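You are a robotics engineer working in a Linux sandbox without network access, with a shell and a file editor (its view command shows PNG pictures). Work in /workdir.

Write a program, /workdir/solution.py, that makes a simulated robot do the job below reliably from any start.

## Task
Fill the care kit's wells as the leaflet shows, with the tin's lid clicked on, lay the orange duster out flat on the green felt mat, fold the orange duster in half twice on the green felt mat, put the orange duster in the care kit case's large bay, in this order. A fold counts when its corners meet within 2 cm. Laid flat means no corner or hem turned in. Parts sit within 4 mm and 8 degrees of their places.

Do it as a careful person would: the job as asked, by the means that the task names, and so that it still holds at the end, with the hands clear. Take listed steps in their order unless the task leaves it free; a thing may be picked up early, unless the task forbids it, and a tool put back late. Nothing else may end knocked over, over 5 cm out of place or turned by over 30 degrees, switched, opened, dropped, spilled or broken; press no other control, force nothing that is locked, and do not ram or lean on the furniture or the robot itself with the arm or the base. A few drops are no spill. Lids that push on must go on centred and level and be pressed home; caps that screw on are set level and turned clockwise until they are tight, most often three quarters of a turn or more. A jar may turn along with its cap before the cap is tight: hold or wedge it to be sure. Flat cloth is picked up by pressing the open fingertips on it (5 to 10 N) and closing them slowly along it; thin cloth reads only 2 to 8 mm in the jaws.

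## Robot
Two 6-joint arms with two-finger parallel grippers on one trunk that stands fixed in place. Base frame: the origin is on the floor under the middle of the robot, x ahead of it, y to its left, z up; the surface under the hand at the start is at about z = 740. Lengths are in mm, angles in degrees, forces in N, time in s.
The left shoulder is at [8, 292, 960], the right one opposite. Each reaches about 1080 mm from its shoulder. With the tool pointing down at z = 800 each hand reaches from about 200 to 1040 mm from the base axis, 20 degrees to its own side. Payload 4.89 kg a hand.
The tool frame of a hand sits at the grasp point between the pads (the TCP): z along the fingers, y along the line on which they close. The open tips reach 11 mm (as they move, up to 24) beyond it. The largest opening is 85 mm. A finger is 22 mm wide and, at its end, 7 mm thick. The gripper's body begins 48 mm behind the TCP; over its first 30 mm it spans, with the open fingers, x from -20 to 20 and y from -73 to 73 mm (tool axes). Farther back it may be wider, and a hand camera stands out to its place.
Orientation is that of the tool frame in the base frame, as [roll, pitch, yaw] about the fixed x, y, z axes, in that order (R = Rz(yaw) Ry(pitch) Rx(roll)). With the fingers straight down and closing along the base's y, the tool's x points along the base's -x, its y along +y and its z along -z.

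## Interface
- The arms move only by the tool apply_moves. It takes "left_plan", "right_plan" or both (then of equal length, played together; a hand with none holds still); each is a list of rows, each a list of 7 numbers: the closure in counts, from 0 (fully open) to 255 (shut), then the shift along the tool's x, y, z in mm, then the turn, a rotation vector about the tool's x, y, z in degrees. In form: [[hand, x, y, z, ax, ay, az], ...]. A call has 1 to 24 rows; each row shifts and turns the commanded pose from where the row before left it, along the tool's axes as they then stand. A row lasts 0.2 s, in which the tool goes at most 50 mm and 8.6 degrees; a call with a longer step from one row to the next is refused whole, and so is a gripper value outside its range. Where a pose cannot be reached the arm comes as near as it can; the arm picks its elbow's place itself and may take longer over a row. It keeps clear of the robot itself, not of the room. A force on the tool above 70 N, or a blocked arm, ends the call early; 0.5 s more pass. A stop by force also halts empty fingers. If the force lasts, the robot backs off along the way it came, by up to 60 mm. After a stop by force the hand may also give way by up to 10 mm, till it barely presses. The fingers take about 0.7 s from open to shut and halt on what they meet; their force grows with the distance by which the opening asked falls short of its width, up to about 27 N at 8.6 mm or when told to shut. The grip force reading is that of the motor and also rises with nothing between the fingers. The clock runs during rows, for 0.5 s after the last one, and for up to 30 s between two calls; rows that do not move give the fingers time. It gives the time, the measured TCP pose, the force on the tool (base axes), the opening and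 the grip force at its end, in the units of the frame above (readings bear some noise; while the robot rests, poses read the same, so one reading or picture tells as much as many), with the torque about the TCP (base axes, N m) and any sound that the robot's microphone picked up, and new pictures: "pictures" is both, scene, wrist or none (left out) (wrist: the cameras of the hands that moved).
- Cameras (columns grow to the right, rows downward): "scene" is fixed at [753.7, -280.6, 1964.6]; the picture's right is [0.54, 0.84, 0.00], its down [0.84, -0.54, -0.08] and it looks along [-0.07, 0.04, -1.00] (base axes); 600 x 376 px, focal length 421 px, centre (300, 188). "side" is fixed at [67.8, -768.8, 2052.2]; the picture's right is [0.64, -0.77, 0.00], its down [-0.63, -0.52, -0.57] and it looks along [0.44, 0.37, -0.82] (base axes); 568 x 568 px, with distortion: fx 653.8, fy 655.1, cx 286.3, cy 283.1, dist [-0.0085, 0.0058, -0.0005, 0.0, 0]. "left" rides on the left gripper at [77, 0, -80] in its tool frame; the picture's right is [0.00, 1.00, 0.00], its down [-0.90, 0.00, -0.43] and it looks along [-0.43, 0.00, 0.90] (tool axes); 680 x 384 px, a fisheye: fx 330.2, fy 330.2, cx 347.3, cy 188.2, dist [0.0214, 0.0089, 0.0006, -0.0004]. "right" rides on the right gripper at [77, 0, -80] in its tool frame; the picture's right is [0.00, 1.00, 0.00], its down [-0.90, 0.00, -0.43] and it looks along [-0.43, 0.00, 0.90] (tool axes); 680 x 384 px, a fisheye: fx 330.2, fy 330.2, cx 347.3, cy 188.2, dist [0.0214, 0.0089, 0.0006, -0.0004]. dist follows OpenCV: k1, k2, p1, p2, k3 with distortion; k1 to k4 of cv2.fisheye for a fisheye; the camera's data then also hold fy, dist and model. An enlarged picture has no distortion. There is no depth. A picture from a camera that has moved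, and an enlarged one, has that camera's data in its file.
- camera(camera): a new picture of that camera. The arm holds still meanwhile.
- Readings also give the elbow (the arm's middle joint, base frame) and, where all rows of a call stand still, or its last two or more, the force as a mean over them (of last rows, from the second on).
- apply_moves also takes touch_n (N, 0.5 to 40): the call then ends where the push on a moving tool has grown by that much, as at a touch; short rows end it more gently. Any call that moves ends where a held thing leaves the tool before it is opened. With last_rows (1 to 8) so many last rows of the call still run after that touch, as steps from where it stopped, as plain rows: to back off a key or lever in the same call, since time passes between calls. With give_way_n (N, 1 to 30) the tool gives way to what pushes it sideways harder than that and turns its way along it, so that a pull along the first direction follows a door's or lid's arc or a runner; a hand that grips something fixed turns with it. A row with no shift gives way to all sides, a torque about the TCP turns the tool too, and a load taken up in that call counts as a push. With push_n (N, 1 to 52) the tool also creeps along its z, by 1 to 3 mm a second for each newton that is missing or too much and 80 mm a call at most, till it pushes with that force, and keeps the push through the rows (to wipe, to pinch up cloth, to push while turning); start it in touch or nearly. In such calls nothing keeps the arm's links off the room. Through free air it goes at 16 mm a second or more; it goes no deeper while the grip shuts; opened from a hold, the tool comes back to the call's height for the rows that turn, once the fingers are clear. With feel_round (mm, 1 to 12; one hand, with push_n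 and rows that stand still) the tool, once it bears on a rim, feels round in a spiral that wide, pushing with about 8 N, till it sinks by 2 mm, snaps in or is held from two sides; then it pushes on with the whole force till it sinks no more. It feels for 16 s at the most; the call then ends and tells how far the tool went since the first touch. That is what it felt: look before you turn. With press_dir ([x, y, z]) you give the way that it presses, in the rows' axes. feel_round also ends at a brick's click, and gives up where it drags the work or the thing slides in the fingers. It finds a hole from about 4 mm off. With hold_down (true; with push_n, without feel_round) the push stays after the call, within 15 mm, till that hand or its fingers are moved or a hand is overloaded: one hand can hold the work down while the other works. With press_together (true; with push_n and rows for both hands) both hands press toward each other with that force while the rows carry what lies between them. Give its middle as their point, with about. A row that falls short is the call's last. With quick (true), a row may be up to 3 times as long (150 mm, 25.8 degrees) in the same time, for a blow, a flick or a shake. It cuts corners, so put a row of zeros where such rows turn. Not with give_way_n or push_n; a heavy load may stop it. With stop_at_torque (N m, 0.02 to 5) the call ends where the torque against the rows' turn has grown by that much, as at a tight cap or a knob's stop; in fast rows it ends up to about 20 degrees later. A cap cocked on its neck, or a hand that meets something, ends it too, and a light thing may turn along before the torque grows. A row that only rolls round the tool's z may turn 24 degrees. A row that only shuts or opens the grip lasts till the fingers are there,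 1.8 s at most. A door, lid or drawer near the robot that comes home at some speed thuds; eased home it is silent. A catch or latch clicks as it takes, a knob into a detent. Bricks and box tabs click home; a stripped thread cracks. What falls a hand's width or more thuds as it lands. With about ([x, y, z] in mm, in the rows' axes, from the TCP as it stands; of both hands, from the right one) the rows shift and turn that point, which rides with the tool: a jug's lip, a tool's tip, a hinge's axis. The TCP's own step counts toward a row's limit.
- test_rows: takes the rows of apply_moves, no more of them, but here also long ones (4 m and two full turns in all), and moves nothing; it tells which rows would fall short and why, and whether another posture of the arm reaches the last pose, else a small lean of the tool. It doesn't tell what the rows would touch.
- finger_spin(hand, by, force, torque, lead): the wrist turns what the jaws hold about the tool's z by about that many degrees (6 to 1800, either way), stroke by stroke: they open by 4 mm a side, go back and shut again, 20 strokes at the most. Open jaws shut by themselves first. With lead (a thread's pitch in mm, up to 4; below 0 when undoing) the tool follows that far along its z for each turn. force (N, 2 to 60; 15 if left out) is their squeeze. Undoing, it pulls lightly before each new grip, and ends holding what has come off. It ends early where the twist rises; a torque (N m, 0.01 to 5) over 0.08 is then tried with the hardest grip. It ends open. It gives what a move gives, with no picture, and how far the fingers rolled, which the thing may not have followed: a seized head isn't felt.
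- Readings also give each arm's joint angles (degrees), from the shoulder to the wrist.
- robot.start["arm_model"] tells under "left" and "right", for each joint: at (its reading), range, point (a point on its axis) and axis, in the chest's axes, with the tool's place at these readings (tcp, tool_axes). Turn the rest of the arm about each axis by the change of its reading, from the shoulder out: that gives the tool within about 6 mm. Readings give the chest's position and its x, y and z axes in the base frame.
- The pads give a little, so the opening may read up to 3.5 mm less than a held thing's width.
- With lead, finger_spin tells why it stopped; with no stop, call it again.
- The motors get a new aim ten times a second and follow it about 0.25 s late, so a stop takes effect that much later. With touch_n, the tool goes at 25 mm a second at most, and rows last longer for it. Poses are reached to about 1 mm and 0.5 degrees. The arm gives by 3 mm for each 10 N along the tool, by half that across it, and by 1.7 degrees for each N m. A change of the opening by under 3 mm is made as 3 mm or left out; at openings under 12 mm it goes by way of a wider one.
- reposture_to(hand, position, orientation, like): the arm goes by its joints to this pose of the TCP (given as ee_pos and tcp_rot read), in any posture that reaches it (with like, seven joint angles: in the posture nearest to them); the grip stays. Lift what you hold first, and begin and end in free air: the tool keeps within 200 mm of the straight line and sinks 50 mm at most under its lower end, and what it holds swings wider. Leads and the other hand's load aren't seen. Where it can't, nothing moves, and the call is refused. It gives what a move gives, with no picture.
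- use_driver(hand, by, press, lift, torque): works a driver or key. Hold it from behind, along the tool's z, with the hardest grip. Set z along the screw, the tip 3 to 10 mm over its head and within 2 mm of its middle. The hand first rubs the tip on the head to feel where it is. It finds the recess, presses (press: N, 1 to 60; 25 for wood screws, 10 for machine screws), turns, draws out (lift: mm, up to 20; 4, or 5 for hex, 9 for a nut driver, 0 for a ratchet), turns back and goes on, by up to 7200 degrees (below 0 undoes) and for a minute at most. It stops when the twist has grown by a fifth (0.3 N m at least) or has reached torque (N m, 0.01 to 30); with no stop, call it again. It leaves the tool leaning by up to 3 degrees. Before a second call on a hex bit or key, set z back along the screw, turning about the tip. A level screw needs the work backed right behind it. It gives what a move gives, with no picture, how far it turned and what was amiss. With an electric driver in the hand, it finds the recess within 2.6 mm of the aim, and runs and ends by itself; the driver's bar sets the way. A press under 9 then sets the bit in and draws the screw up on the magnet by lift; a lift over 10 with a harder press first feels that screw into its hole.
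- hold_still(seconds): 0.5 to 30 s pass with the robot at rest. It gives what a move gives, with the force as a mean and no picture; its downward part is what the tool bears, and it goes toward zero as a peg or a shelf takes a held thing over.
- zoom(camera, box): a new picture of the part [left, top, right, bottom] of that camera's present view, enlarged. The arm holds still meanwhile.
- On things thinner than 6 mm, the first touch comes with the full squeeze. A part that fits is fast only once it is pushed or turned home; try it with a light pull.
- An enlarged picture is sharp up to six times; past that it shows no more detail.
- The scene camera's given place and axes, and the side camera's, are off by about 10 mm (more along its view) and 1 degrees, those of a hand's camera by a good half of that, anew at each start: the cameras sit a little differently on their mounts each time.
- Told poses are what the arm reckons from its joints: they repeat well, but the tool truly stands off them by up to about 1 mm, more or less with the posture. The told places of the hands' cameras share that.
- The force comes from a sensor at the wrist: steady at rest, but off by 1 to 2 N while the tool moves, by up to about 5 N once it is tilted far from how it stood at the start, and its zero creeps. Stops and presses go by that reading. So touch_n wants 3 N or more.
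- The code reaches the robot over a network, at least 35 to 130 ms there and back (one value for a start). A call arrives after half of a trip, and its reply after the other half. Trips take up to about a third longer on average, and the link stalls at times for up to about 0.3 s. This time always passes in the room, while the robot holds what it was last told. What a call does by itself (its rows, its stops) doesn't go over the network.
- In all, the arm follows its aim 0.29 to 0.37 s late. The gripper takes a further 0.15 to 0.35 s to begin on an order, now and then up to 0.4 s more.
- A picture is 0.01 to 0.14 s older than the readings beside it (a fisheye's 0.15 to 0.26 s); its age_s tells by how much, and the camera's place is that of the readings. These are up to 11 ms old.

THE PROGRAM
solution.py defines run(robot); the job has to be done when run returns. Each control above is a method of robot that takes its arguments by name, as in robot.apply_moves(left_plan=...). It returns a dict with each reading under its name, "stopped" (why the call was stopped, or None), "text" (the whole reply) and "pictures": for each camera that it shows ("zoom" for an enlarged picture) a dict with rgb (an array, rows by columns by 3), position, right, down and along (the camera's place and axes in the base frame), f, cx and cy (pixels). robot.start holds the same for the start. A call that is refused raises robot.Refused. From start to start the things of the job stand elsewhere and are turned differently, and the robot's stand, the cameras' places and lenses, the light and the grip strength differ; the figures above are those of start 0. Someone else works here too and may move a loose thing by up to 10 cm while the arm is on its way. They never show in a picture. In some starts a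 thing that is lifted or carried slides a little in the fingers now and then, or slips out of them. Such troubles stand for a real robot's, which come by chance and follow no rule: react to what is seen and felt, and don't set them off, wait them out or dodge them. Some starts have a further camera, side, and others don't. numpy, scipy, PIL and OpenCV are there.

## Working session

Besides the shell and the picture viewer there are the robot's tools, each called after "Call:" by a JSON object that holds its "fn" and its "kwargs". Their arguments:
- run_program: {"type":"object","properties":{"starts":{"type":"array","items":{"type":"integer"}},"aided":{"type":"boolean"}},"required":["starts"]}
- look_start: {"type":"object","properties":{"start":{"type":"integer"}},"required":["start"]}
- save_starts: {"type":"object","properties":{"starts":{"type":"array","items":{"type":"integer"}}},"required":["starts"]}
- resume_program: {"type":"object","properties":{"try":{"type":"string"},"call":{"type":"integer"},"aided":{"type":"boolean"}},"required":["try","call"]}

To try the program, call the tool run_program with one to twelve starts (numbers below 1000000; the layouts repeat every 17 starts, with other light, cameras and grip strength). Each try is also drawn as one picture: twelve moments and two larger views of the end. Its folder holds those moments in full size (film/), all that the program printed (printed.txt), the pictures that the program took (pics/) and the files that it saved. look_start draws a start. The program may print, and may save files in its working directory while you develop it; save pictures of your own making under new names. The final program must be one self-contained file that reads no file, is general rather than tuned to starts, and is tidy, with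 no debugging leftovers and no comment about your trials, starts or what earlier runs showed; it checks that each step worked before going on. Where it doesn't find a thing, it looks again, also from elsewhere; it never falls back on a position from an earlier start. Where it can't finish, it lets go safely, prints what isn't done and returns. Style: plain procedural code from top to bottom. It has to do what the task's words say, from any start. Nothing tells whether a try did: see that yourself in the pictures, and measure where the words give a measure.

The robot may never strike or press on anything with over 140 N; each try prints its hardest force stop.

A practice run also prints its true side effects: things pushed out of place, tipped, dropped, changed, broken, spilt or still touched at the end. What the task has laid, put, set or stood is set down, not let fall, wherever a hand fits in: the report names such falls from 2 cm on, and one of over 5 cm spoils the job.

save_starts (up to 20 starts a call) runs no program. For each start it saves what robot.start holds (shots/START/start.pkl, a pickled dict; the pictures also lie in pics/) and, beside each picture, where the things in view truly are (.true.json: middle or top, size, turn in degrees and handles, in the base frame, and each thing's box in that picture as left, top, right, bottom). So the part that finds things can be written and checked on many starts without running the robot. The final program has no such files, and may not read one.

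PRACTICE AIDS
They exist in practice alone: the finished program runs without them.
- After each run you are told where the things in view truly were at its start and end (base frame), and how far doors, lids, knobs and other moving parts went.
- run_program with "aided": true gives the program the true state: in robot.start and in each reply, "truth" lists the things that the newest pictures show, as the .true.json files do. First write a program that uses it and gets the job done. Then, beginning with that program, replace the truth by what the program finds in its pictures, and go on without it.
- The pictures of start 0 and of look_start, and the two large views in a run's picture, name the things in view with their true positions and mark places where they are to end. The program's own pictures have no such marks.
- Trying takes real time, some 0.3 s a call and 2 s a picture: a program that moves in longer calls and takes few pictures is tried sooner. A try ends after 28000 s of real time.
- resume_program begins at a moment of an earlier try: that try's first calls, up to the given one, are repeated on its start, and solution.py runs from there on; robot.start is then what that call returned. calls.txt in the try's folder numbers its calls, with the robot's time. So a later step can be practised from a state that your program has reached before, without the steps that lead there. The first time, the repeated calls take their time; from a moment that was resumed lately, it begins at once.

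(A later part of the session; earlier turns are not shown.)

Call:
{"fn": "run_program", "kwargs": {"starts": [17,2,3,4,5,8,9,11,12,13,14,24], "aided": true}}

```text
start 17: the program ran to its end; ended at 71 s after 48 calls; force stops 0; side effects: none; picture: runs/009_start17/film.png
truly, at the start (base frame, mm): care kit case middle [669.0, -566.0, 753.0], turned -158.0 degrees; beeswax tin middle [591.0, 77.0, 755.0], turned -142.0 degrees; buffing brush middle [717.0, 266.0, 755.0], turned 78.0 degrees; leather oil bottle middle [770.0, 163.0, 778.0], turned 174.0 degrees; leather dye bottle middle [726.0, 36.0, 774.0], turned 170.0 degrees; wool dauber middle [523.0, 41.0, 766.0], turned -99.0 degrees; edge slicker middle [587.0, 217.0, 754.0], turned 8.0 degrees; suede eraser middle [699.0, 135.0, 757.0], turned -40.0 degrees; beeswax tin lid middle [600.0, 360.0, 744.0], turned -20.0 degrees; orange duster middle [583.0, -67.0, 758.0], its own corners [[502.0, 25.0, 749.0], [565.0, -71.0, 744.0], [556.0, -124.0, 743.0], [638.0, 13.0, 742.0]], 27% lying open; green felt mat top [720.0, -180.0, 742.0], turned -90.0 degrees; care kit case's large bay top [698.0, -638.0, 746.0], turned -158.0 degrees; kit leaflet middle [909.0, 240.0, 873.0], turned -90.0 degrees
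truly, at the end (base frame, mm): care kit case middle [669.0, -566.0, 753.0], turned -158.0 degrees; beeswax tin middle [591.0, 77.0, 755.0], turned -142.0 degrees; buffing brush middle [717.0, 266.0, 755.0], turned 78.0 degrees; leather oil bottle middle [770.0, 163.0, 778.0], turned 174.0 degrees; leather dye bottle middle [726.0, 36.0, 774.0], turned 170.0 degrees; wool dauber middle [523.0, 41.0, 766.0], turned -99.0 degrees; edge slicker middle [587.0, 217.0, 754.0], turned 8.0 degrees; suede eraser middle [699.0, 135.0, 757.0], turned -40.0 degrees; beeswax tin lid middle [600.0, 360.0, 744.0], turned -20.0 degrees; orange duster middle [583.0, -67.0, 758.0], its own corners [[502.0, 25.0, 749.0], [565.0, -71.0, 744.0], [556.0, -124.0, 743.0], [638.0, 13.0, 742.0]], 27% lying open; green felt mat top [720.0, -180.0, 742.0], turned -90.0 degrees; care kit case's large bay top [698.0, -638.0, 746.0], turned -158.0 degrees; kit leaflet middle [909.0, 240.0, 873.0], turned -90.0 degrees

start 2: the program ran to its end; ended at 72 s after 48 calls; force stops 0; side effects: none; picture: runs/009_start2/film.png
truly, at the start (base frame, mm): care kit case middle [733.0, -458.0, 753.0], turned 100.0 degrees; beeswax tin middle [724.0, 96.0, 755.0], turned -99.0 degrees; buffing brush middle [666.0, 419.0, 755.0], turned -101.0 degrees; leather oil bottle middle [575.0, 79.0, 778.0], turned 21.0 degrees; leather dye bottle middle [731.0, 216.0, 774.0], turned 112.0 degrees; wool dauber middle [668.0, 167.0, 766.0], turned -107.0 degrees; edge slicker middle [546.0, 371.0, 754.0], turned 119.0 degrees; suede eraser middle [636.0, 263.0, 757.0], turned 163.0 degrees; beeswax tin lid middle [580.0, 184.0, 744.0], turned -143.0 degrees; orange duster middle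 [633.0, 24.0, 759.0], its own corners [[569.0, 42.0, 743.0], [619.0, 11.0, 744.0], [628.0, -45.0, 748.0], [617.0, 138.0, 741.0]], 27% lying open; green felt mat top [720.0, -130.0, 742.0], turned -90.0 degrees; care kit case's large bay top [656.0, -471.0, 746.0], turned 100.0 degrees
truly, at the end (base frame, mm): care kit case middle [733.0, -458.0, 753.0], turned 100.0 degrees; beeswax tin middle [724.0, 96.0, 755.0], turned -99.0 degrees; buffing brush middle [666.0, 419.0, 755.0], turned -101.0 degrees; leather oil bottle middle [575.0, 79.0, 778.0], turned 21.0 degrees; leather dye bottle middle [731.0, 216.0, 774.0], turned 112.0 degrees; wool dauber middle [668.0, 167.0, 766.0], turned -107.0 degrees; edge slicker middle [546.0, 371.0, 754.0], turned 119.0 degrees; suede eraser middle [636.0, 263.0, 757.0], turned 163.0 degrees; beeswax tin lid middle [580.0, 184.0, 744.0], turned -143.0 degrees; orange duster middle [633.0, 24.0, 759.0], its own corners [[569.0, 42.0, 743.0], [619.0, 11.0, 744.0], [628.0, -45.0, 748.0], [617.0, 138.0, 741.0]], 27% lying open; green felt mat top [720.0, -130.0, 742.0], turned -90.0 degrees; care kit case's large bay top [656.0, -471.0, 746.0], turned 100.0 degrees; kit leaflet middle [907.0, 290.0, 873.0], turned -92.0 degrees

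start 3: the program ran to its end; ended at 73 s after 48 calls; force stops 0; side effects: none; picture: runs/009_start3/film.png
truly, at the start (base frame, mm): care kit case middle [646.0, -544.0, 754.0], turned 16.0 degrees; beeswax tin middle [658.0, 13.0, 755.0], turned -8.0 degrees; buffing brush middle [577.0, 24.0, 755.0], turned 91.0 degrees; leather oil bottle middle [771.0, -34.0, 779.0], turned -157.0 degrees; leather dye bottle middle [634.0, 81.0, 774.0], turned -137.0 degrees; wool dauber middle [722.0, 191.0, 766.0], turned -114.0 degrees; edge slicker middle [613.0, 166.0, 754.0], turned -76.0 degrees; suede eraser middle [765.0, 95.0, 757.0], turned 144.0 degrees; beeswax tin lid middle [546.0, 164.0, 744.0], turned 87.0 degrees; orange duster middle [558.0, -110.0, 758.0], its own corners [[488.0, -125.0, 733.0], [541.0, -124.0, 745.0], [661.0, -198.0, 743.0], [548.0, -18.0, 741.0]], 33% lying open; green felt mat top [720.0, -230.0, 742.0], turned -90.0 degrees; care kit case's large bay top [625.0, -469.0, 748.0], turned 16.0 degrees; kit leaflet middle [909.0, 190.0, 873.0], turned -90.0 degrees
truly, at the end (base frame, mm): care kit case middle [646.0, -544.0, 754.0], turned 16.0 degrees; beeswax tin middle [658.0, 13.0, 755.0], turned -8.0 degrees; buffing brush middle [577.0, 24.0, 755.0], turned 91.0 degrees; leather oil bottle middle [771.0, -34.0, 779.0], turned -157.0 degrees; leather dye bottle middle [634.0, 81.0, 774.0], turned -137.0 degrees; wool dauber middle [722.0, 191.0, 766.0], turned -114.0 degrees; edge slicker middle [613.0, 166.0, 754.0], turned -76.0 degrees; suede eraser middle [765.0, 95.0, 757.0], turned 144.0 degrees; beeswax tin lid middle [546.0, 164.0, 744.0], turned 87.0 degrees; orange duster middle [558.0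, -110.0, 758.0], its own corners [[488.0, -125.0, 733.0], [541.0, -124.0, 745.0], [661.0, -198.0, 743.0], [548.0, -18.0, 741.0]], 33% lying open; green felt mat top [720.0, -230.0, 742.0], turned -90.0 degrees; care kit case's large bay top [625.0, -469.0, 748.0], turned 16.0 degrees; kit leaflet middle [909.0, 190.0, 873.0], turned -90.0 degrees

start 4: the program ran to its end; ended at 67 s after 48 calls; force stops 0; side effects: none; picture: runs/009_start4/film.png
truly, at the start (base frame, mm): care kit case middle [861.0, -544.0, 754.0], turned -34.0 degrees; beeswax tin middle [845.0, 374.0, 755.0], turned 59.0 degrees; buffing brush middle [828.0, 99.0, 755.0], turned 3.0 degrees; leather oil bottle middle [765.0, 154.0, 778.0], turned 20.0 degrees; leather dye bottle middle [876.0, 154.0, 774.0], turned 122.0 degrees; wool dauber middle [672.0, 220.0, 766.0], turned 26.0 degrees; edge slicker middle [881.0, 244.0, 754.0], turned 7.0 degrees; suede eraser middle [745.0, 81.0, 757.0], turned -107.0 degrees; beeswax tin lid middle [759.0, 12.0, 746.0], turned -176.0 degrees; orange duster middle [750.0, -48.0, 762.0], its own corners [[671.0, -22.0, 752.0], [739.0, -65.0, 743.0], [728.0, -96.0, 743.0], [782.0, 31.0, 749.0]], 21% lying open; green felt mat top [870.0, -180.0, 742.0], turned -90.0 degrees; care kit case's large bay top [905.0, -479.0, 748.0], turned -34.0 degrees
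truly, at the end (base frame, mm): care kit case middle [861.0, -544.0, 754.0], turned -34.0 degrees; beeswax tin middle [845.0, 374.0, 755.0], turned 59.0 degrees; buffing brush middle [828.0, 99.0, 755.0], turned 3.0 degrees; leather oil bottle middle [765.0, 154.0, 778.0], turned 20.0 degrees; leather dye bottle middle [876.0, 154.0, 774.0], turned 122.0 degrees; wool dauber middle [672.0, 220.0, 766.0], turned 26.0 degrees; edge slicker middle [881.0, 244.0, 754.0], turned 7.0 degrees; suede eraser middle [745.0, 81.0, 757.0], turned -107.0 degrees; beeswax tin lid middle [759.0, 12.0, 746.0], turned -176.0 degrees; orange duster middle [750.0, -48.0, 762.0], its own corners [[671.0, -22.0, 752.0], [739.0, -65.0, 743.0], [728.0, -96.0, 743.0], [782.0, 31.0, 749.0]], 21% lying open; green felt mat top [870.0, -180.0, 742.0], turned -90.0 degrees; care kit case's large bay top [905.0, -479.0, 748.0], turned -34.0 degrees; kit leaflet middle [1052.0, 235.0, 873.0], turned -94.0 degrees

start 5: the program ran to its end; ended at 67 s after 48 calls; force stops 0; side effects: none; picture: runs/009_start5/film.png
truly, at the start (base frame, mm): care kit case middle [744.0, -432.0, 754.0], turned 19.0 degrees; beeswax tin middle [772.0, 137.0, 755.0], turned 94.0 degrees; buffing brush middle [687.0, 210.0, 755.0], turned 113.0 degrees; leather oil bottle middle [591.0, 199.0, 778.0], turned -74.0 degrees; leather dye bottle middle [591.0, 264.0, 774.0], turned 108.0 degrees; wool dauber middle [571.0, 109.0, 766.0], turned -55.0 degrees; edge slicker middle [732.0, 395.0, 754.0], turned -39.0 degrees; suede eraser middle [651.0, 390.0, 757.0], turned -154.0 degrees; beeswax tin lid middle [675.0, 305.0, 744.0], turned 31.0 degrees; orange duster middle [658.0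, 90.0, 761.0], its own corners [[591.0, 152.0, 751.0], [649.0, 93.0, 743.0], [612.0, 53.0, 764.0], [707.0, 175.0, 741.0]], 25% lying open; green felt mat top [770.0, -80.0, 742.0], turned -90.0 degrees; care kit case's large bay top [718.0, -359.0, 748.0], turned 19.0 degrees; kit leaflet middle [949.0, 342.0, 873.0], turned -89.0 degrees
truly, at the end (base frame, mm): care kit case middle [744.0, -432.0, 754.0], turned 19.0 degrees; beeswax tin middle [772.0, 137.0, 755.0], turned 94.0 degrees; buffing brush middle [687.0, 210.0, 755.0], turned 113.0 degrees; leather oil bottle middle [591.0, 199.0, 778.0], turned -74.0 degrees; leather dye bottle middle [591.0, 264.0, 774.0], turned 108.0 degrees; wool dauber middle [571.0, 109.0, 766.0], turned -55.0 degrees; edge slicker middle [732.0, 395.0, 754.0], turned -39.0 degrees; suede eraser middle [651.0, 390.0, 757.0], turned -154.0 degrees; beeswax tin lid middle [675.0, 305.0, 744.0], turned 31.0 degrees; orange duster middle [658.0, 90.0, 761.0], its own corners [[591.0, 152.0, 751.0], [649.0, 93.0, 743.0], [612.0, 53.0, 764.0], [707.0, 175.0, 741.0]], 25% lying open; green felt mat top [770.0, -80.0, 742.0], turned -90.0 degrees; care kit case's large bay top [718.0, -359.0, 748.0], turned 19.0 degrees; kit leaflet middle [949.0, 342.0, 873.0], turned -89.0 degrees

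start 8: the program ran to its end; ended at 74 s after 48 calls; force stops 0; side effects: none; picture: runs/009_start8/film.png
truly, at the start (base frame, mm): care kit case middle [728.0, -357.0, 754.0], turned -17.0 degrees; beeswax tin middle [785.0, 203.0, 755.0], turned 88.0 degrees; buffing brush middle [728.0, 379.0, 755.0], turned 113.0 degrees; leather oil bottle middle [776.0, 292.0, 778.0], turned -177.0 degrees; leather dye bottle middle [577.0, 213.0, 774.0], turned 108.0 degrees; wool dauber middle [576.0, 67.0, 767.0], turned 29.0 degrees; edge slicker middle [793.0, 446.0, 754.0], turned -98.0 degrees; suede eraser middle [645.0, 209.0, 757.0], turned 97.0 degrees; beeswax tin lid middle [647.0, 281.0, 744.0], turned 161.0 degrees; orange duster middle [645.0, 103.0, 759.0], its own corners [[546.0, 132.0, 745.0], [624.0, 95.0, 742.0], [653.0, 38.0, 753.0], [689.0, 216.0, 741.0]], 33% lying open; green felt mat top [770.0, -30.0, 742.0], turned -90.0 degrees; care kit case's large bay top [751.0, -282.0, 748.0], turned -17.0 degrees
truly, at the end (base frame, mm): care kit case middle [728.0, -357.0, 754.0], turned -17.0 degrees; beeswax tin middle [785.0, 203.0, 755.0], turned 88.0 degrees; buffing brush middle [728.0, 379.0, 755.0], turned 113.0 degrees; leather oil bottle middle [776.0, 292.0, 778.0], turned -177.0 degrees; leather dye bottle middle [577.0, 213.0, 774.0], turned 108.0 degrees; wool dauber middle [576.0, 67.0, 767.0], turned 29.0 degrees; edge slicker middle [793.0, 446.0, 754.0], turned -98.0 degrees; suede eraser middle [645.0, 209.0, 757.0], turned 97.0 degrees; beeswax tin lid middle [647.0, 281.0, 744.0], turned 161.0 degrees; orange duster middle [645.0, 103.0, 759.0], its own corners [[546.0, 132.0, 745.0], [624.0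, 95.0, 742.0], [653.0, 38.0, 753.0], [689.0, 216.0, 741.0]], 33% lying open; green felt mat top [770.0, -30.0, 742.0], turned -90.0 degrees; care kit case's large bay top [751.0, -282.0, 748.0], turned -17.0 degrees; kit leaflet middle [959.0, 390.0, 873.0], turned -90.0 degrees

start 9: the program ran to its end; ended at 71 s after 48 calls; force stops 0; side effects: none; picture: runs/009_start9/film.png
truly, at the start (base frame, mm): care kit case middle [757.0, -596.0, 753.0], turned -136.0 degrees; beeswax tin middle [572.0, -174.0, 756.0], turned -82.0 degrees; buffing brush middle [662.0, 173.0, 755.0], turned 81.0 degrees; leather oil bottle middle [737.0, 93.0, 778.0], turned -51.0 degrees; leather dye bottle middle [824.0, 54.0, 774.0], turned -14.0 degrees; wool dauber middle [607.0, 263.0, 766.0], turned 44.0 degrees; edge slicker middle [765.0, 205.0, 754.0], turned 86.0 degrees; suede eraser middle [658.0, 50.0, 757.0], turned 78.0 degrees; beeswax tin lid middle [558.0, -42.0, 744.0], turned 123.0 degrees; orange duster middle [641.0, -1.0, 763.0], its own corners [[570.0, 26.0, 756.0], [635.0, -31.0, 745.0], [628.0, -104.0, 744.0], [667.0, 73.0, 741.0]], 21% lying open; green felt mat top [770.0, -180.0, 742.0], turned -90.0 degrees; care kit case's large bay top [811.0, -652.0, 746.0], turned -136.0 degrees
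truly, at the end (base frame, mm): care kit case middle [757.0, -596.0, 753.0], turned -136.0 degrees; beeswax tin middle [572.0, -174.0, 756.0], turned -82.0 degrees; buffing brush middle [662.0, 173.0, 755.0], turned 81.0 degrees; leather oil bottle middle [737.0, 93.0, 778.0], turned -51.0 degrees; leather dye bottle middle [824.0, 54.0, 774.0], turned -14.0 degrees; wool dauber middle [607.0, 263.0, 766.0], turned 44.0 degrees; edge slicker middle [765.0, 205.0, 754.0], turned 86.0 degrees; suede eraser middle [658.0, 50.0, 757.0], turned 78.0 degrees; beeswax tin lid middle [558.0, -42.0, 744.0], turned 123.0 degrees; orange duster middle [641.0, -1.0, 763.0], its own corners [[570.0, 26.0, 756.0], [635.0, -31.0, 745.0], [628.0, -104.0, 744.0], [667.0, 73.0, 741.0]], 21% lying open; green felt mat top [770.0, -180.0, 742.0], turned -90.0 degrees; care kit case's large bay top [811.0, -652.0, 746.0], turned -136.0 degrees; kit leaflet middle [959.0, 240.0, 873.0], turned -90.0 degrees

start 11: the program ran to its end; ended at 72 s after 48 calls; force stops 0; side effects: none; picture: runs/009_start11/film.png
truly, at the start (base frame, mm): care kit case middle [706.0, -508.0, 753.0], turned -85.0 degrees; beeswax tin middle [556.0, 99.0, 755.0], turned -4.0 degrees; buffing brush middle [619.0, 196.0, 755.0], turned -81.0 degrees; leather oil bottle middle [728.0, 154.0, 778.0], turned -104.0 degrees; leather dye bottle middle [522.0, 201.0, 774.0], turned 90.0 degrees; wool dauber middle [688.0, 15.0, 767.0], turned 124.0 degrees; edge slicker middle [690.0, 241.0, 754.0], turned 73.0 degrees; suede eraser middle [691.0, 70.0, 757.0], turned 140.0 degrees; beeswax tin lid middle [558.0, 362.0, 744.0], turned -148.0 degrees; orange duster middle [612.0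, -64.0, 760.0], its own corners [[536.0, -20.0, 764.0], [601.0, -67.0, 742.0], [569.0, -114.0, 743.0], [644.0, 23.0, 742.0]], 24% lying open; green felt mat top [670.0, -180.0, 742.0], turned -90.0 degrees; care kit case's large bay top [784.0, -500.0, 746.0], turned -85.0 degrees; kit leaflet middle [866.0, 235.0, 873.0], turned -90.0 degrees
truly, at the end (base frame, mm): care kit case middle [706.0, -508.0, 753.0], turned -85.0 degrees; beeswax tin middle [556.0, 99.0, 755.0], turned -4.0 degrees; buffing brush middle [619.0, 196.0, 755.0], turned -81.0 degrees; leather oil bottle middle [728.0, 154.0, 778.0], turned -104.0 degrees; leather dye bottle middle [522.0, 201.0, 774.0], turned 90.0 degrees; wool dauber middle [688.0, 15.0, 767.0], turned 124.0 degrees; edge slicker middle [690.0, 241.0, 754.0], turned 73.0 degrees; suede eraser middle [691.0, 70.0, 757.0], turned 140.0 degrees; beeswax tin lid middle [558.0, 362.0, 744.0], turned -148.0 degrees; orange duster middle [612.0, -64.0, 760.0], its own corners [[536.0, -20.0, 764.0], [601.0, -67.0, 742.0], [569.0, -114.0, 743.0], [644.0, 23.0, 742.0]], 24% lying open; green felt mat top [670.0, -180.0, 742.0], turned -90.0 degrees; care kit case's large bay top [784.0, -500.0, 746.0], turned -85.0 degrees; kit leaflet middle [866.0, 235.0, 873.0], turned -90.0 degrees

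start 12: the program ran to its end; ended at 69 s after 48 calls; force stops 0; side effects: none; picture: runs/009_start12/film.png
truly, at the start (base frame, mm): care kit case middle [838.0, -380.0, 753.0], turned -68.0 degrees; beeswax tin middle [577.0, 9.0, 757.0], turned -11.0 degrees; buffing brush middle [699.0, 390.0, 755.0], turned 135.0 degrees; leather oil bottle middle [755.0, 291.0, 778.0], turned 46.0 degrees; leather dye bottle middle [809.0, 371.0, 774.0], turned -128.0 degrees; wool dauber middle [671.0, 213.0, 766.0], turned 160.0 degrees; edge slicker middle [816.0, 461.0, 754.0], turned -84.0 degrees; suede eraser middle [620.0, 377.0, 757.0], turned -41.0 degrees; beeswax tin lid middle [596.0, 251.0, 744.0], turned -47.0 degrees; orange duster middle [604.0, 105.0, 751.0], its own corners [[500.0, 136.0, 709.0], [602.0, 100.0, 744.0], [687.0, -30.0, 743.0], [643.0, 208.0, 741.0]], 37% lying open; green felt mat top [770.0, -30.0, 742.0], turned -90.0 degrees; care kit case's large bay top [911.0, -351.0, 746.0], turned -68.0 degrees; kit leaflet middle [959.0, 390.0, 873.0], turned -90.0 degrees
truly, at the end (base frame, mm): care kit case middle [838.0, -380.0, 753.0], turned -68.0 degrees; beeswax tin middle [577.0, 9.0, 757.0], turned -11.0 degrees; buffing brush middle [699.0, 390.0, 755.0], turned 135.0 degrees; leather oil bottle middle [755.0, 291.0, 778.0], turned 46.0 degrees; leather dye bottle middle [809.0, 371.0, 774.0], turned -128.0 degrees; wool dauber middle [671.0, 213.0, 766.0], turned 160.0 degrees; edge slicker middle [816.0, 461.0, 754.0], turned -84.0 degrees; suede eraser middle [620.0, 377.0, 757.0], turned -41.0 degrees; beeswax tin lid middle [596.0, 251.0, 744.0], turned -47.0 degrees; orange duster middle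 [604.0, 105.0, 751.0], its own corners [[500.0, 136.0, 709.0], [602.0, 100.0, 744.0], [687.0, -30.0, 743.0], [643.0, 208.0, 741.0]], 37% lying open; green felt mat top [770.0, -30.0, 742.0], turned -90.0 degrees; care kit case's large bay top [911.0, -351.0, 746.0], turned -68.0 degrees; kit leaflet middle [959.0, 390.0, 873.0], turned -90.0 degrees

start 13: the program ran to its end; ended at 71 s after 48 calls; force stops 0; side effects: none; picture: runs/009_start13/film.png
truly, at the start (base frame, mm): care kit case middle [843.0, -383.0, 754.0], turned 20.0 degrees; beeswax tin middle [727.0, 279.0, 755.0], turned 151.0 degrees; buffing brush middle [857.0, 396.0, 755.0], turned 149.0 degrees; leather oil bottle middle [690.0, 203.0, 778.0], turned -13.0 degrees; leather dye bottle middle [815.0, 241.0, 774.0], turned 90.0 degrees; wool dauber middle [790.0, 185.0, 766.0], turned -78.0 degrees; edge slicker middle [906.0, 493.0, 754.0], turned -60.0 degrees; suede eraser middle [814.0, 291.0, 757.0], turned 92.0 degrees; beeswax tin lid middle [898.0, 227.0, 744.0], turned 34.0 degrees; orange duster middle [783.0, 46.0, 762.0], its own corners [[700.0, 33.0, 757.0], [771.0, 43.0, 743.0], [772.0, -19.0, 752.0], [765.0, 151.0, 743.0]], 27% lying open; green felt mat top [870.0, -30.0, 742.0], turned -90.0 degrees; care kit case's large bay top [815.0, -309.0, 748.0], turned 20.0 degrees
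truly, at the end (base frame, mm): care kit case middle [843.0, -383.0, 754.0], turned 20.0 degrees; beeswax tin middle [727.0, 279.0, 755.0], turned 151.0 degrees; buffing brush middle [857.0, 396.0, 755.0], turned 149.0 degrees; leather oil bottle middle [690.0, 203.0, 778.0], turned -13.0 degrees; leather dye bottle middle [815.0, 241.0, 774.0], turned 90.0 degrees; wool dauber middle [790.0, 185.0, 766.0], turned -78.0 degrees; edge slicker middle [906.0, 493.0, 754.0], turned -60.0 degrees; suede eraser middle [814.0, 291.0, 757.0], turned 92.0 degrees; beeswax tin lid middle [898.0, 227.0, 744.0], turned 34.0 degrees; orange duster middle [783.0, 46.0, 762.0], its own corners [[700.0, 33.0, 757.0], [771.0, 43.0, 743.0], [772.0, -19.0, 752.0], [765.0, 151.0, 743.0]], 27% lying open; green felt mat top [870.0, -30.0, 742.0], turned -90.0 degrees; care kit case's large bay top [815.0, -309.0, 748.0], turned 20.0 degrees; kit leaflet middle [1059.0, 390.0, 873.0], turned -90.0 degrees

start 14: the program ran to its end; ended at 69 s after 48 calls; force stops 0; side effects: none; picture: runs/009_start14/film.png
truly, at the start (base frame, mm): care kit case middle [753.0, -529.0, 753.0], turned -105.0 degrees; beeswax tin middle [521.0, -75.0, 756.0], turned -156.0 degrees; buffing brush middle [669.0, 131.0, 755.0], turned 103.0 degrees; leather oil bottle middle [758.0, 89.0, 778.0], turned 114.0 degrees; leather dye bottle middle [766.0, 233.0, 774.0], turned 23.0 degrees; wool dauber middle [618.0, 42.0, 766.0], turned 1.0 degrees; edge slicker middle [671.0, 274.0, 754.0], turned 157.0 degrees; suede eraser middle [592.0, 106.0, 757.0], turned -129.0 degrees; beeswax tin lid middle [562.0, 184.0, 744.0], turned 96.0 degrees; orange duster middle [599.0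, -16.0, 765.0], its own corners [[529.0, 42.0, 759.0], [589.0, -19.0, 743.0], [569.0, -66.0, 743.0], [618.0, 65.0, 756.0]], 24% lying open; green felt mat top [720.0, -180.0, 742.0], turned -90.0 degrees; care kit case's large bay top [828.0, -549.0, 746.0], turned -105.0 degrees
truly, at the end (base frame, mm): care kit case middle [753.0, -529.0, 753.0], turned -105.0 degrees; beeswax tin middle [521.0, -75.0, 756.0], turned -156.0 degrees; buffing brush middle [669.0, 131.0, 755.0], turned 103.0 degrees; leather oil bottle middle [758.0, 89.0, 778.0], turned 114.0 degrees; leather dye bottle middle [766.0, 233.0, 774.0], turned 23.0 degrees; wool dauber middle [618.0, 42.0, 766.0], turned 1.0 degrees; edge slicker middle [671.0, 274.0, 754.0], turned 157.0 degrees; suede eraser middle [592.0, 106.0, 757.0], turned -129.0 degrees; beeswax tin lid middle [562.0, 184.0, 744.0], turned 96.0 degrees; orange duster middle [599.0, -16.0, 765.0], its own corners [[529.0, 42.0, 759.0], [589.0, -19.0, 743.0], [569.0, -66.0, 743.0], [618.0, 65.0, 756.0]], 24% lying open; green felt mat top [720.0, -180.0, 742.0], turned -90.0 degrees; care kit case's large bay top [828.0, -549.0, 746.0], turned -105.0 degrees; kit leaflet middle [909.0, 240.0, 873.0], turned -90.0 degrees

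start 24: the program ran to its end; ended at 70 s after 48 calls; force stops 0; side effects: none; picture: runs/009_start24/film.png
truly, at the start (base frame, mm): care kit case middle [873.0, -459.0, 753.0], turned -56.0 degrees; beeswax tin middle [855.0, 333.0, 755.0], turned -39.0 degrees; buffing brush middle [642.0, 441.0, 755.0], turned 74.0 degrees; leather oil bottle middle [829.0, 223.0, 778.0], turned 40.0 degrees; leather dye bottle middle [736.0, 230.0, 774.0], turned 35.0 degrees; wool dauber middle [752.0, 136.0, 766.0], turned 29.0 degrees; edge slicker middle [736.0, 422.0, 754.0], turned -33.0 degrees; suede eraser middle [686.0, 307.0, 757.0], turned -82.0 degrees; beeswax tin lid middle [842.0, 144.0, 744.0], turned 59.0 degrees; orange duster middle [746.0, 65.0, 762.0], its own corners [[712.0, 165.0, 746.0], [741.0, 62.0, 742.0], [703.0, -4.0, 743.0], [739.0, 162.0, 789.0]], 25% lying open; green felt mat top [820.0, -80.0, 742.0], turned -90.0 degrees; care kit case's large bay top [938.0, -415.0, 746.0], turned -56.0 degrees
truly, at the end (base frame, mm): care kit case middle [873.0, -459.0, 753.0], turned -56.0 degrees; beeswax tin middle [855.0, 333.0, 755.0], turned -39.0 degrees; buffing brush middle [642.0, 441.0, 755.0], turned 74.0 degrees; leather oil bottle middle [829.0, 223.0, 778.0], turned 40.0 degrees; leather dye bottle middle [736.0, 230.0, 774.0], turned 35.0 degrees; wool dauber middle [752.0, 136.0, 766.0], turned 29.0 degrees; edge slicker middle [736.0, 422.0, 754.0], turned -33.0 degrees; suede eraser middle [686.0, 307.0, 757.0], turned -82.0 degrees; beeswax tin lid middle [842.0, 144.0, 744.0], turned 59.0 degrees; orange duster middle [746.0, 65.0, 762.0], its own corners [[712.0, 165.0, 746.0], [741.0,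 62.0, 742.0], [703.0, -4.0, 743.0], [739.0, 162.0, 789.0]], 25% lying open; green felt mat top [820.0, -80.0, 742.0], turned -90.0 degrees; care kit case's large bay top [938.0, -415.0, 746.0], turned -56.0 degrees; kit leaflet middle [1009.0, 340.0, 873.0], turned -90.0 degrees
```

```bash
cd /workdir; ls; ls dev runs; cat dev/build.sh; cat dev/p1_motion.py
```

```text
__pycache__
dev
pics
runs
shots
solution.py
start0
dev:
__pycache__
basic.py
build.sh
dbg.py
lg
mont.py
p1_motion.py
p2_camera.py
rows.py
x1.py
x2.py
x3.py
x4.py
x5.py
x6.py
xc.py

runs:
002_start0
003_start0
004_start0
005_start0
005_start1
005_start6
006_start0
007_start0
007_start1
007_start10
007_start15
007_start16
007_start6
008_start6
009_start11
009_start12
009_start13
009_start14
009_start17
009_start2
009_start24
009_start3
009_start4
009_start5
009_start8
009_start9
#!/bin/bash
# usage: build.sh main.py [more]  -> solution.py with debug helpers
cd /workdir/dev
cat p[0-9]*.py dbg.py "$@" > ../solution.py
python3 -m py_compile ../solution.py
import itertools

import cv2
import numpy as np
from scipy import ndimage
from scipy.optimize import least_squares
from scipy.spatial.transform import Rotation

HANDS = ("left", "right")
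UP = np.array([0.0, 0.0, 1.0])
ARM_LENGTH, WRIST_ASIDE, WRIST_AHEAD, TOOL_LENGTH = 817.0, 134.0, 100.0, 242.0
W = {}  # what the program knows: the robot, its last reply, the commanded poses, the things found


# ---------------------------------------------------------------- geometry

def vec(*values):
    return np.array(values, float)


def at_height(point, z):
    return vec(point[0], point[1], z)


def unit(v):
    return v / max(np.linalg.norm(v), 1e-9)


def heading(angle):
    return vec(np.cos(np.radians(angle)), np.sin(np.radians(angle)), 0)


def bearing(v):
    return float(np.degrees(np.arctan2(v[1], v[0])))


def wrap(angle, period=360.0):
    return (angle + period / 2) % period - period / 2


def spin(axis, angle):
    return Rotation.from_rotvec(np.radians(angle) * np.asarray(axis, float)).as_matrix()


def down(yaw, pitch=0.0):
    """Tool axes: fingers down, closing across the heading yaw, tips swung toward it by pitch."""
    return spin(UP, yaw) @ np.diag([-1.0, 1.0, -1.0]) @ spin((0, 1, 0), -pitch)


def angle_between(a, b):
    return float(np.degrees(Rotation.from_matrix(a.T @ b).magnitude()))


# ---------------------------------------------------------------- arms

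def other(hand):
    return HANDS[hand == "left"]


def pose(hand):
    reply = W["reply"]
    rot = Rotation.from_euler("xyz", reply[hand + "_tcp_rot"], degrees=True)
    return np.array(reply[hand + "_ee_pos"], float), rot.as_matrix()


def gap(hand):
    return W["reply"][hand + "_finger_gap"]


def force(hand):
    return np.array(W["reply"][hand + "_ft_force"], float)


def joints(hand):
    return np.array(W["reply"][hand + "_joint angles"], float)


def counts(opening):
    return float(np.interp(opening, [0, 4, 18.5, 32.4, 45.2, 58.4, 72.4, 85], [255, 241, 200, 160, 120, 80, 40, 0]))


def tip_length(opening):
    """How far the fingertips reach beyond the TCP at this opening."""
    return float(np.interp(opening, [18, 32, 45, 58, 72, 85], [24, 23.1, 21.5, 19, 15.2, 10.6]))


def azimuth(hand, wrist):
    """Heading of the arm's plane when its wrist is at this place."""
    out = wrist - W["base"][hand]
    aside = np.degrees(np.arcsin(min(1.0, WRIST_ASIDE / np.hypot(out[0], out[1]))))
    return bearing(out) + (aside if hand == "left" else -aside)


def slack(hand, point, axes):
    """By how many mm the arm could stretch farther than this pose needs."""
    wrist = point - TOOL_LENGTH * axes[:, 2]
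    ahead = heading(azimuth(hand, wrist))
    out = wrist - WRIST_AHEAD * unit(np.cross(axes[:, 2], np.cross(UP, ahead))) - W["base"][hand]
    return ARM_LENGTH - np.hypot(out @ ahead, out[2])


def reaching(hand, point, yaw, pitch=0.0):
    """Tool axes for this yaw and pitch, leant outward as far as the arm needs to get there."""
    across = np.cross(heading(azimuth(hand, point)), UP)
    for lean in np.arange(0, 61, 1.0):
        axes = spin(across, lean) @ down(yaw, pitch)
        if slack(hand, point, axes) > 14:
            break
    return axes


def lean_of(axes):
    return float(np.degrees(np.arccos(np.clip(-axes[2, 2], -1, 1))))


def yaw_and_lean(hand, point, axes):
    """Splits tool axes into a yaw within the wrist's range and a lean (rotation vector)."""
    lean = unit(np.cross(-UP, axes[:, 2])) * lean_of(axes)
    level = Rotation.from_rotvec(-lean, degrees=True).as_matrix() @ axes
    middle = azimuth(hand, point - TOOL_LENGTH * axes[:, 2])
    return middle + wrap(bearing(-level[:, 0]) - middle), lean


def yaw_of(hand):
    return yaw_and_lean(hand, *W["aim"][hand])[0]


def begin(robot):
    W.update(robot=robot, reply=robot.start, mount={})
    chest = np.array(robot.start["chest position"], float)
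    W["base"] = {hand: chest + robot.start["arm_model"][hand]["point"][0] for hand in HANDS}
    W["aim"] = {hand: pose(hand) for hand in HANDS}
    W["grip"] = {hand: 0.0 if gap(hand) > 30 else 255.0 for hand in HANDS}


def play(paths, **options):
    """Sends each hand through its list of poses, one row apiece. Returns why it stopped, or None."""
    length = len(next(iter(paths.values())))
    for first in range(0, length, 24):
        plans = {}
        for hand, path in paths.items():
            rows = []
            for point, axes in path[first:first + 24]:
                was_point, was_axes = W["aim"][hand]
                turn = Rotation.from_matrix(was_axes.T @ axes).as_rotvec(degrees=True)
                rows.append([W["grip"][hand], *(was_axes.T @ (point - was_point)).tolist(), *turn.tolist()])
                W["aim"][hand] = (point, axes)
            plans[hand + "_plan"] = rows
        W["reply"] = W["robot"].apply_moves(**plans, **options)
        stopped = W["reply"]["stopped"]
        for hand in paths:
            (point, axes), (aim_point, aim_axes) = pose(hand), W["aim"][hand]
            if stopped or "push_n" in options or "give_way_n" in options:
                W["aim"][hand] = (point, axes)
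            elif np.linalg.norm(point - aim_point) > 6 or angle_between(axes, aim_axes) > 3:
                W["aim"][hand] = (point, axes)
                stopped = "fell short"
        if stopped:
            return stopped
    return None


def glide(ways, step=48.0, turn=8.3, rest=0, **options):
    """Moves the hands together through their waypoints, in rows of at most step mm and turn degrees."""
    paths = {hand: [] for hand in ways}
    last = {hand: W["aim"][hand] for hand in ways}
    for leg in range(len(next(iter(ways.values())))):
        legs, rows = {}, 1
        for hand in ways:
            (p0, r0), (p1, r1) = last[hand], ways[hand][leg]
            (yaw0, lean0), (yaw1, lean1) = yaw_and_lean(hand, p0, r0), yaw_and_lean(hand, p1, r1)
            legs[hand] = (p0, p1 - p0, yaw0, yaw1 - yaw0, lean0, lean1 - lean0)
            swing = np.linalg.norm(lean1 - lean0)
            tilted = np.sin(np.radians(max(np.linalg.norm(lean0), np.linalg.norm(lean1))))
            swing = np.hypot(swing, abs(yaw1 - yaw0) + swing * tilted)
            rows = max(rows, int(np.ceil(max(np.linalg.norm(p1 - p0) / step, swing / turn))))
            last[hand] = (p1, r1)
        for hand, (point, travel, yaw, roll, lean, swing) in legs.items():
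            for share in np.arange(1, rows + 1) / rows:
                leaning = Rotation.from_rotvec(lean + share * swing, degrees=True).as_matrix()
                paths[hand].append((point + share * travel, leaning @ down(yaw + share * roll)))
    return play({hand: paths[hand] + [last[hand]] * rest for hand in ways}, **options)


def move(hand, point, axes=None, **options):
    return glide({hand: [(np.array(point, float), W["aim"][hand][1] if axes is None else axes)]}, **options)


def shift(hand, by, **options):
    return move(hand, W["aim"][hand][0] + by, **options)


def go(hand, point, yaw=None, pitch=0.0, **options):
    return move(hand, point, reaching(hand, point, yaw_of(hand) if yaw is None else yaw, pitch), **options)


def set_jaws(hand, opening, rows=1):
    W["grip"][hand] = counts(opening)
    play({hand: [W["aim"][hand]] * rows})
    return gap(hand)
```

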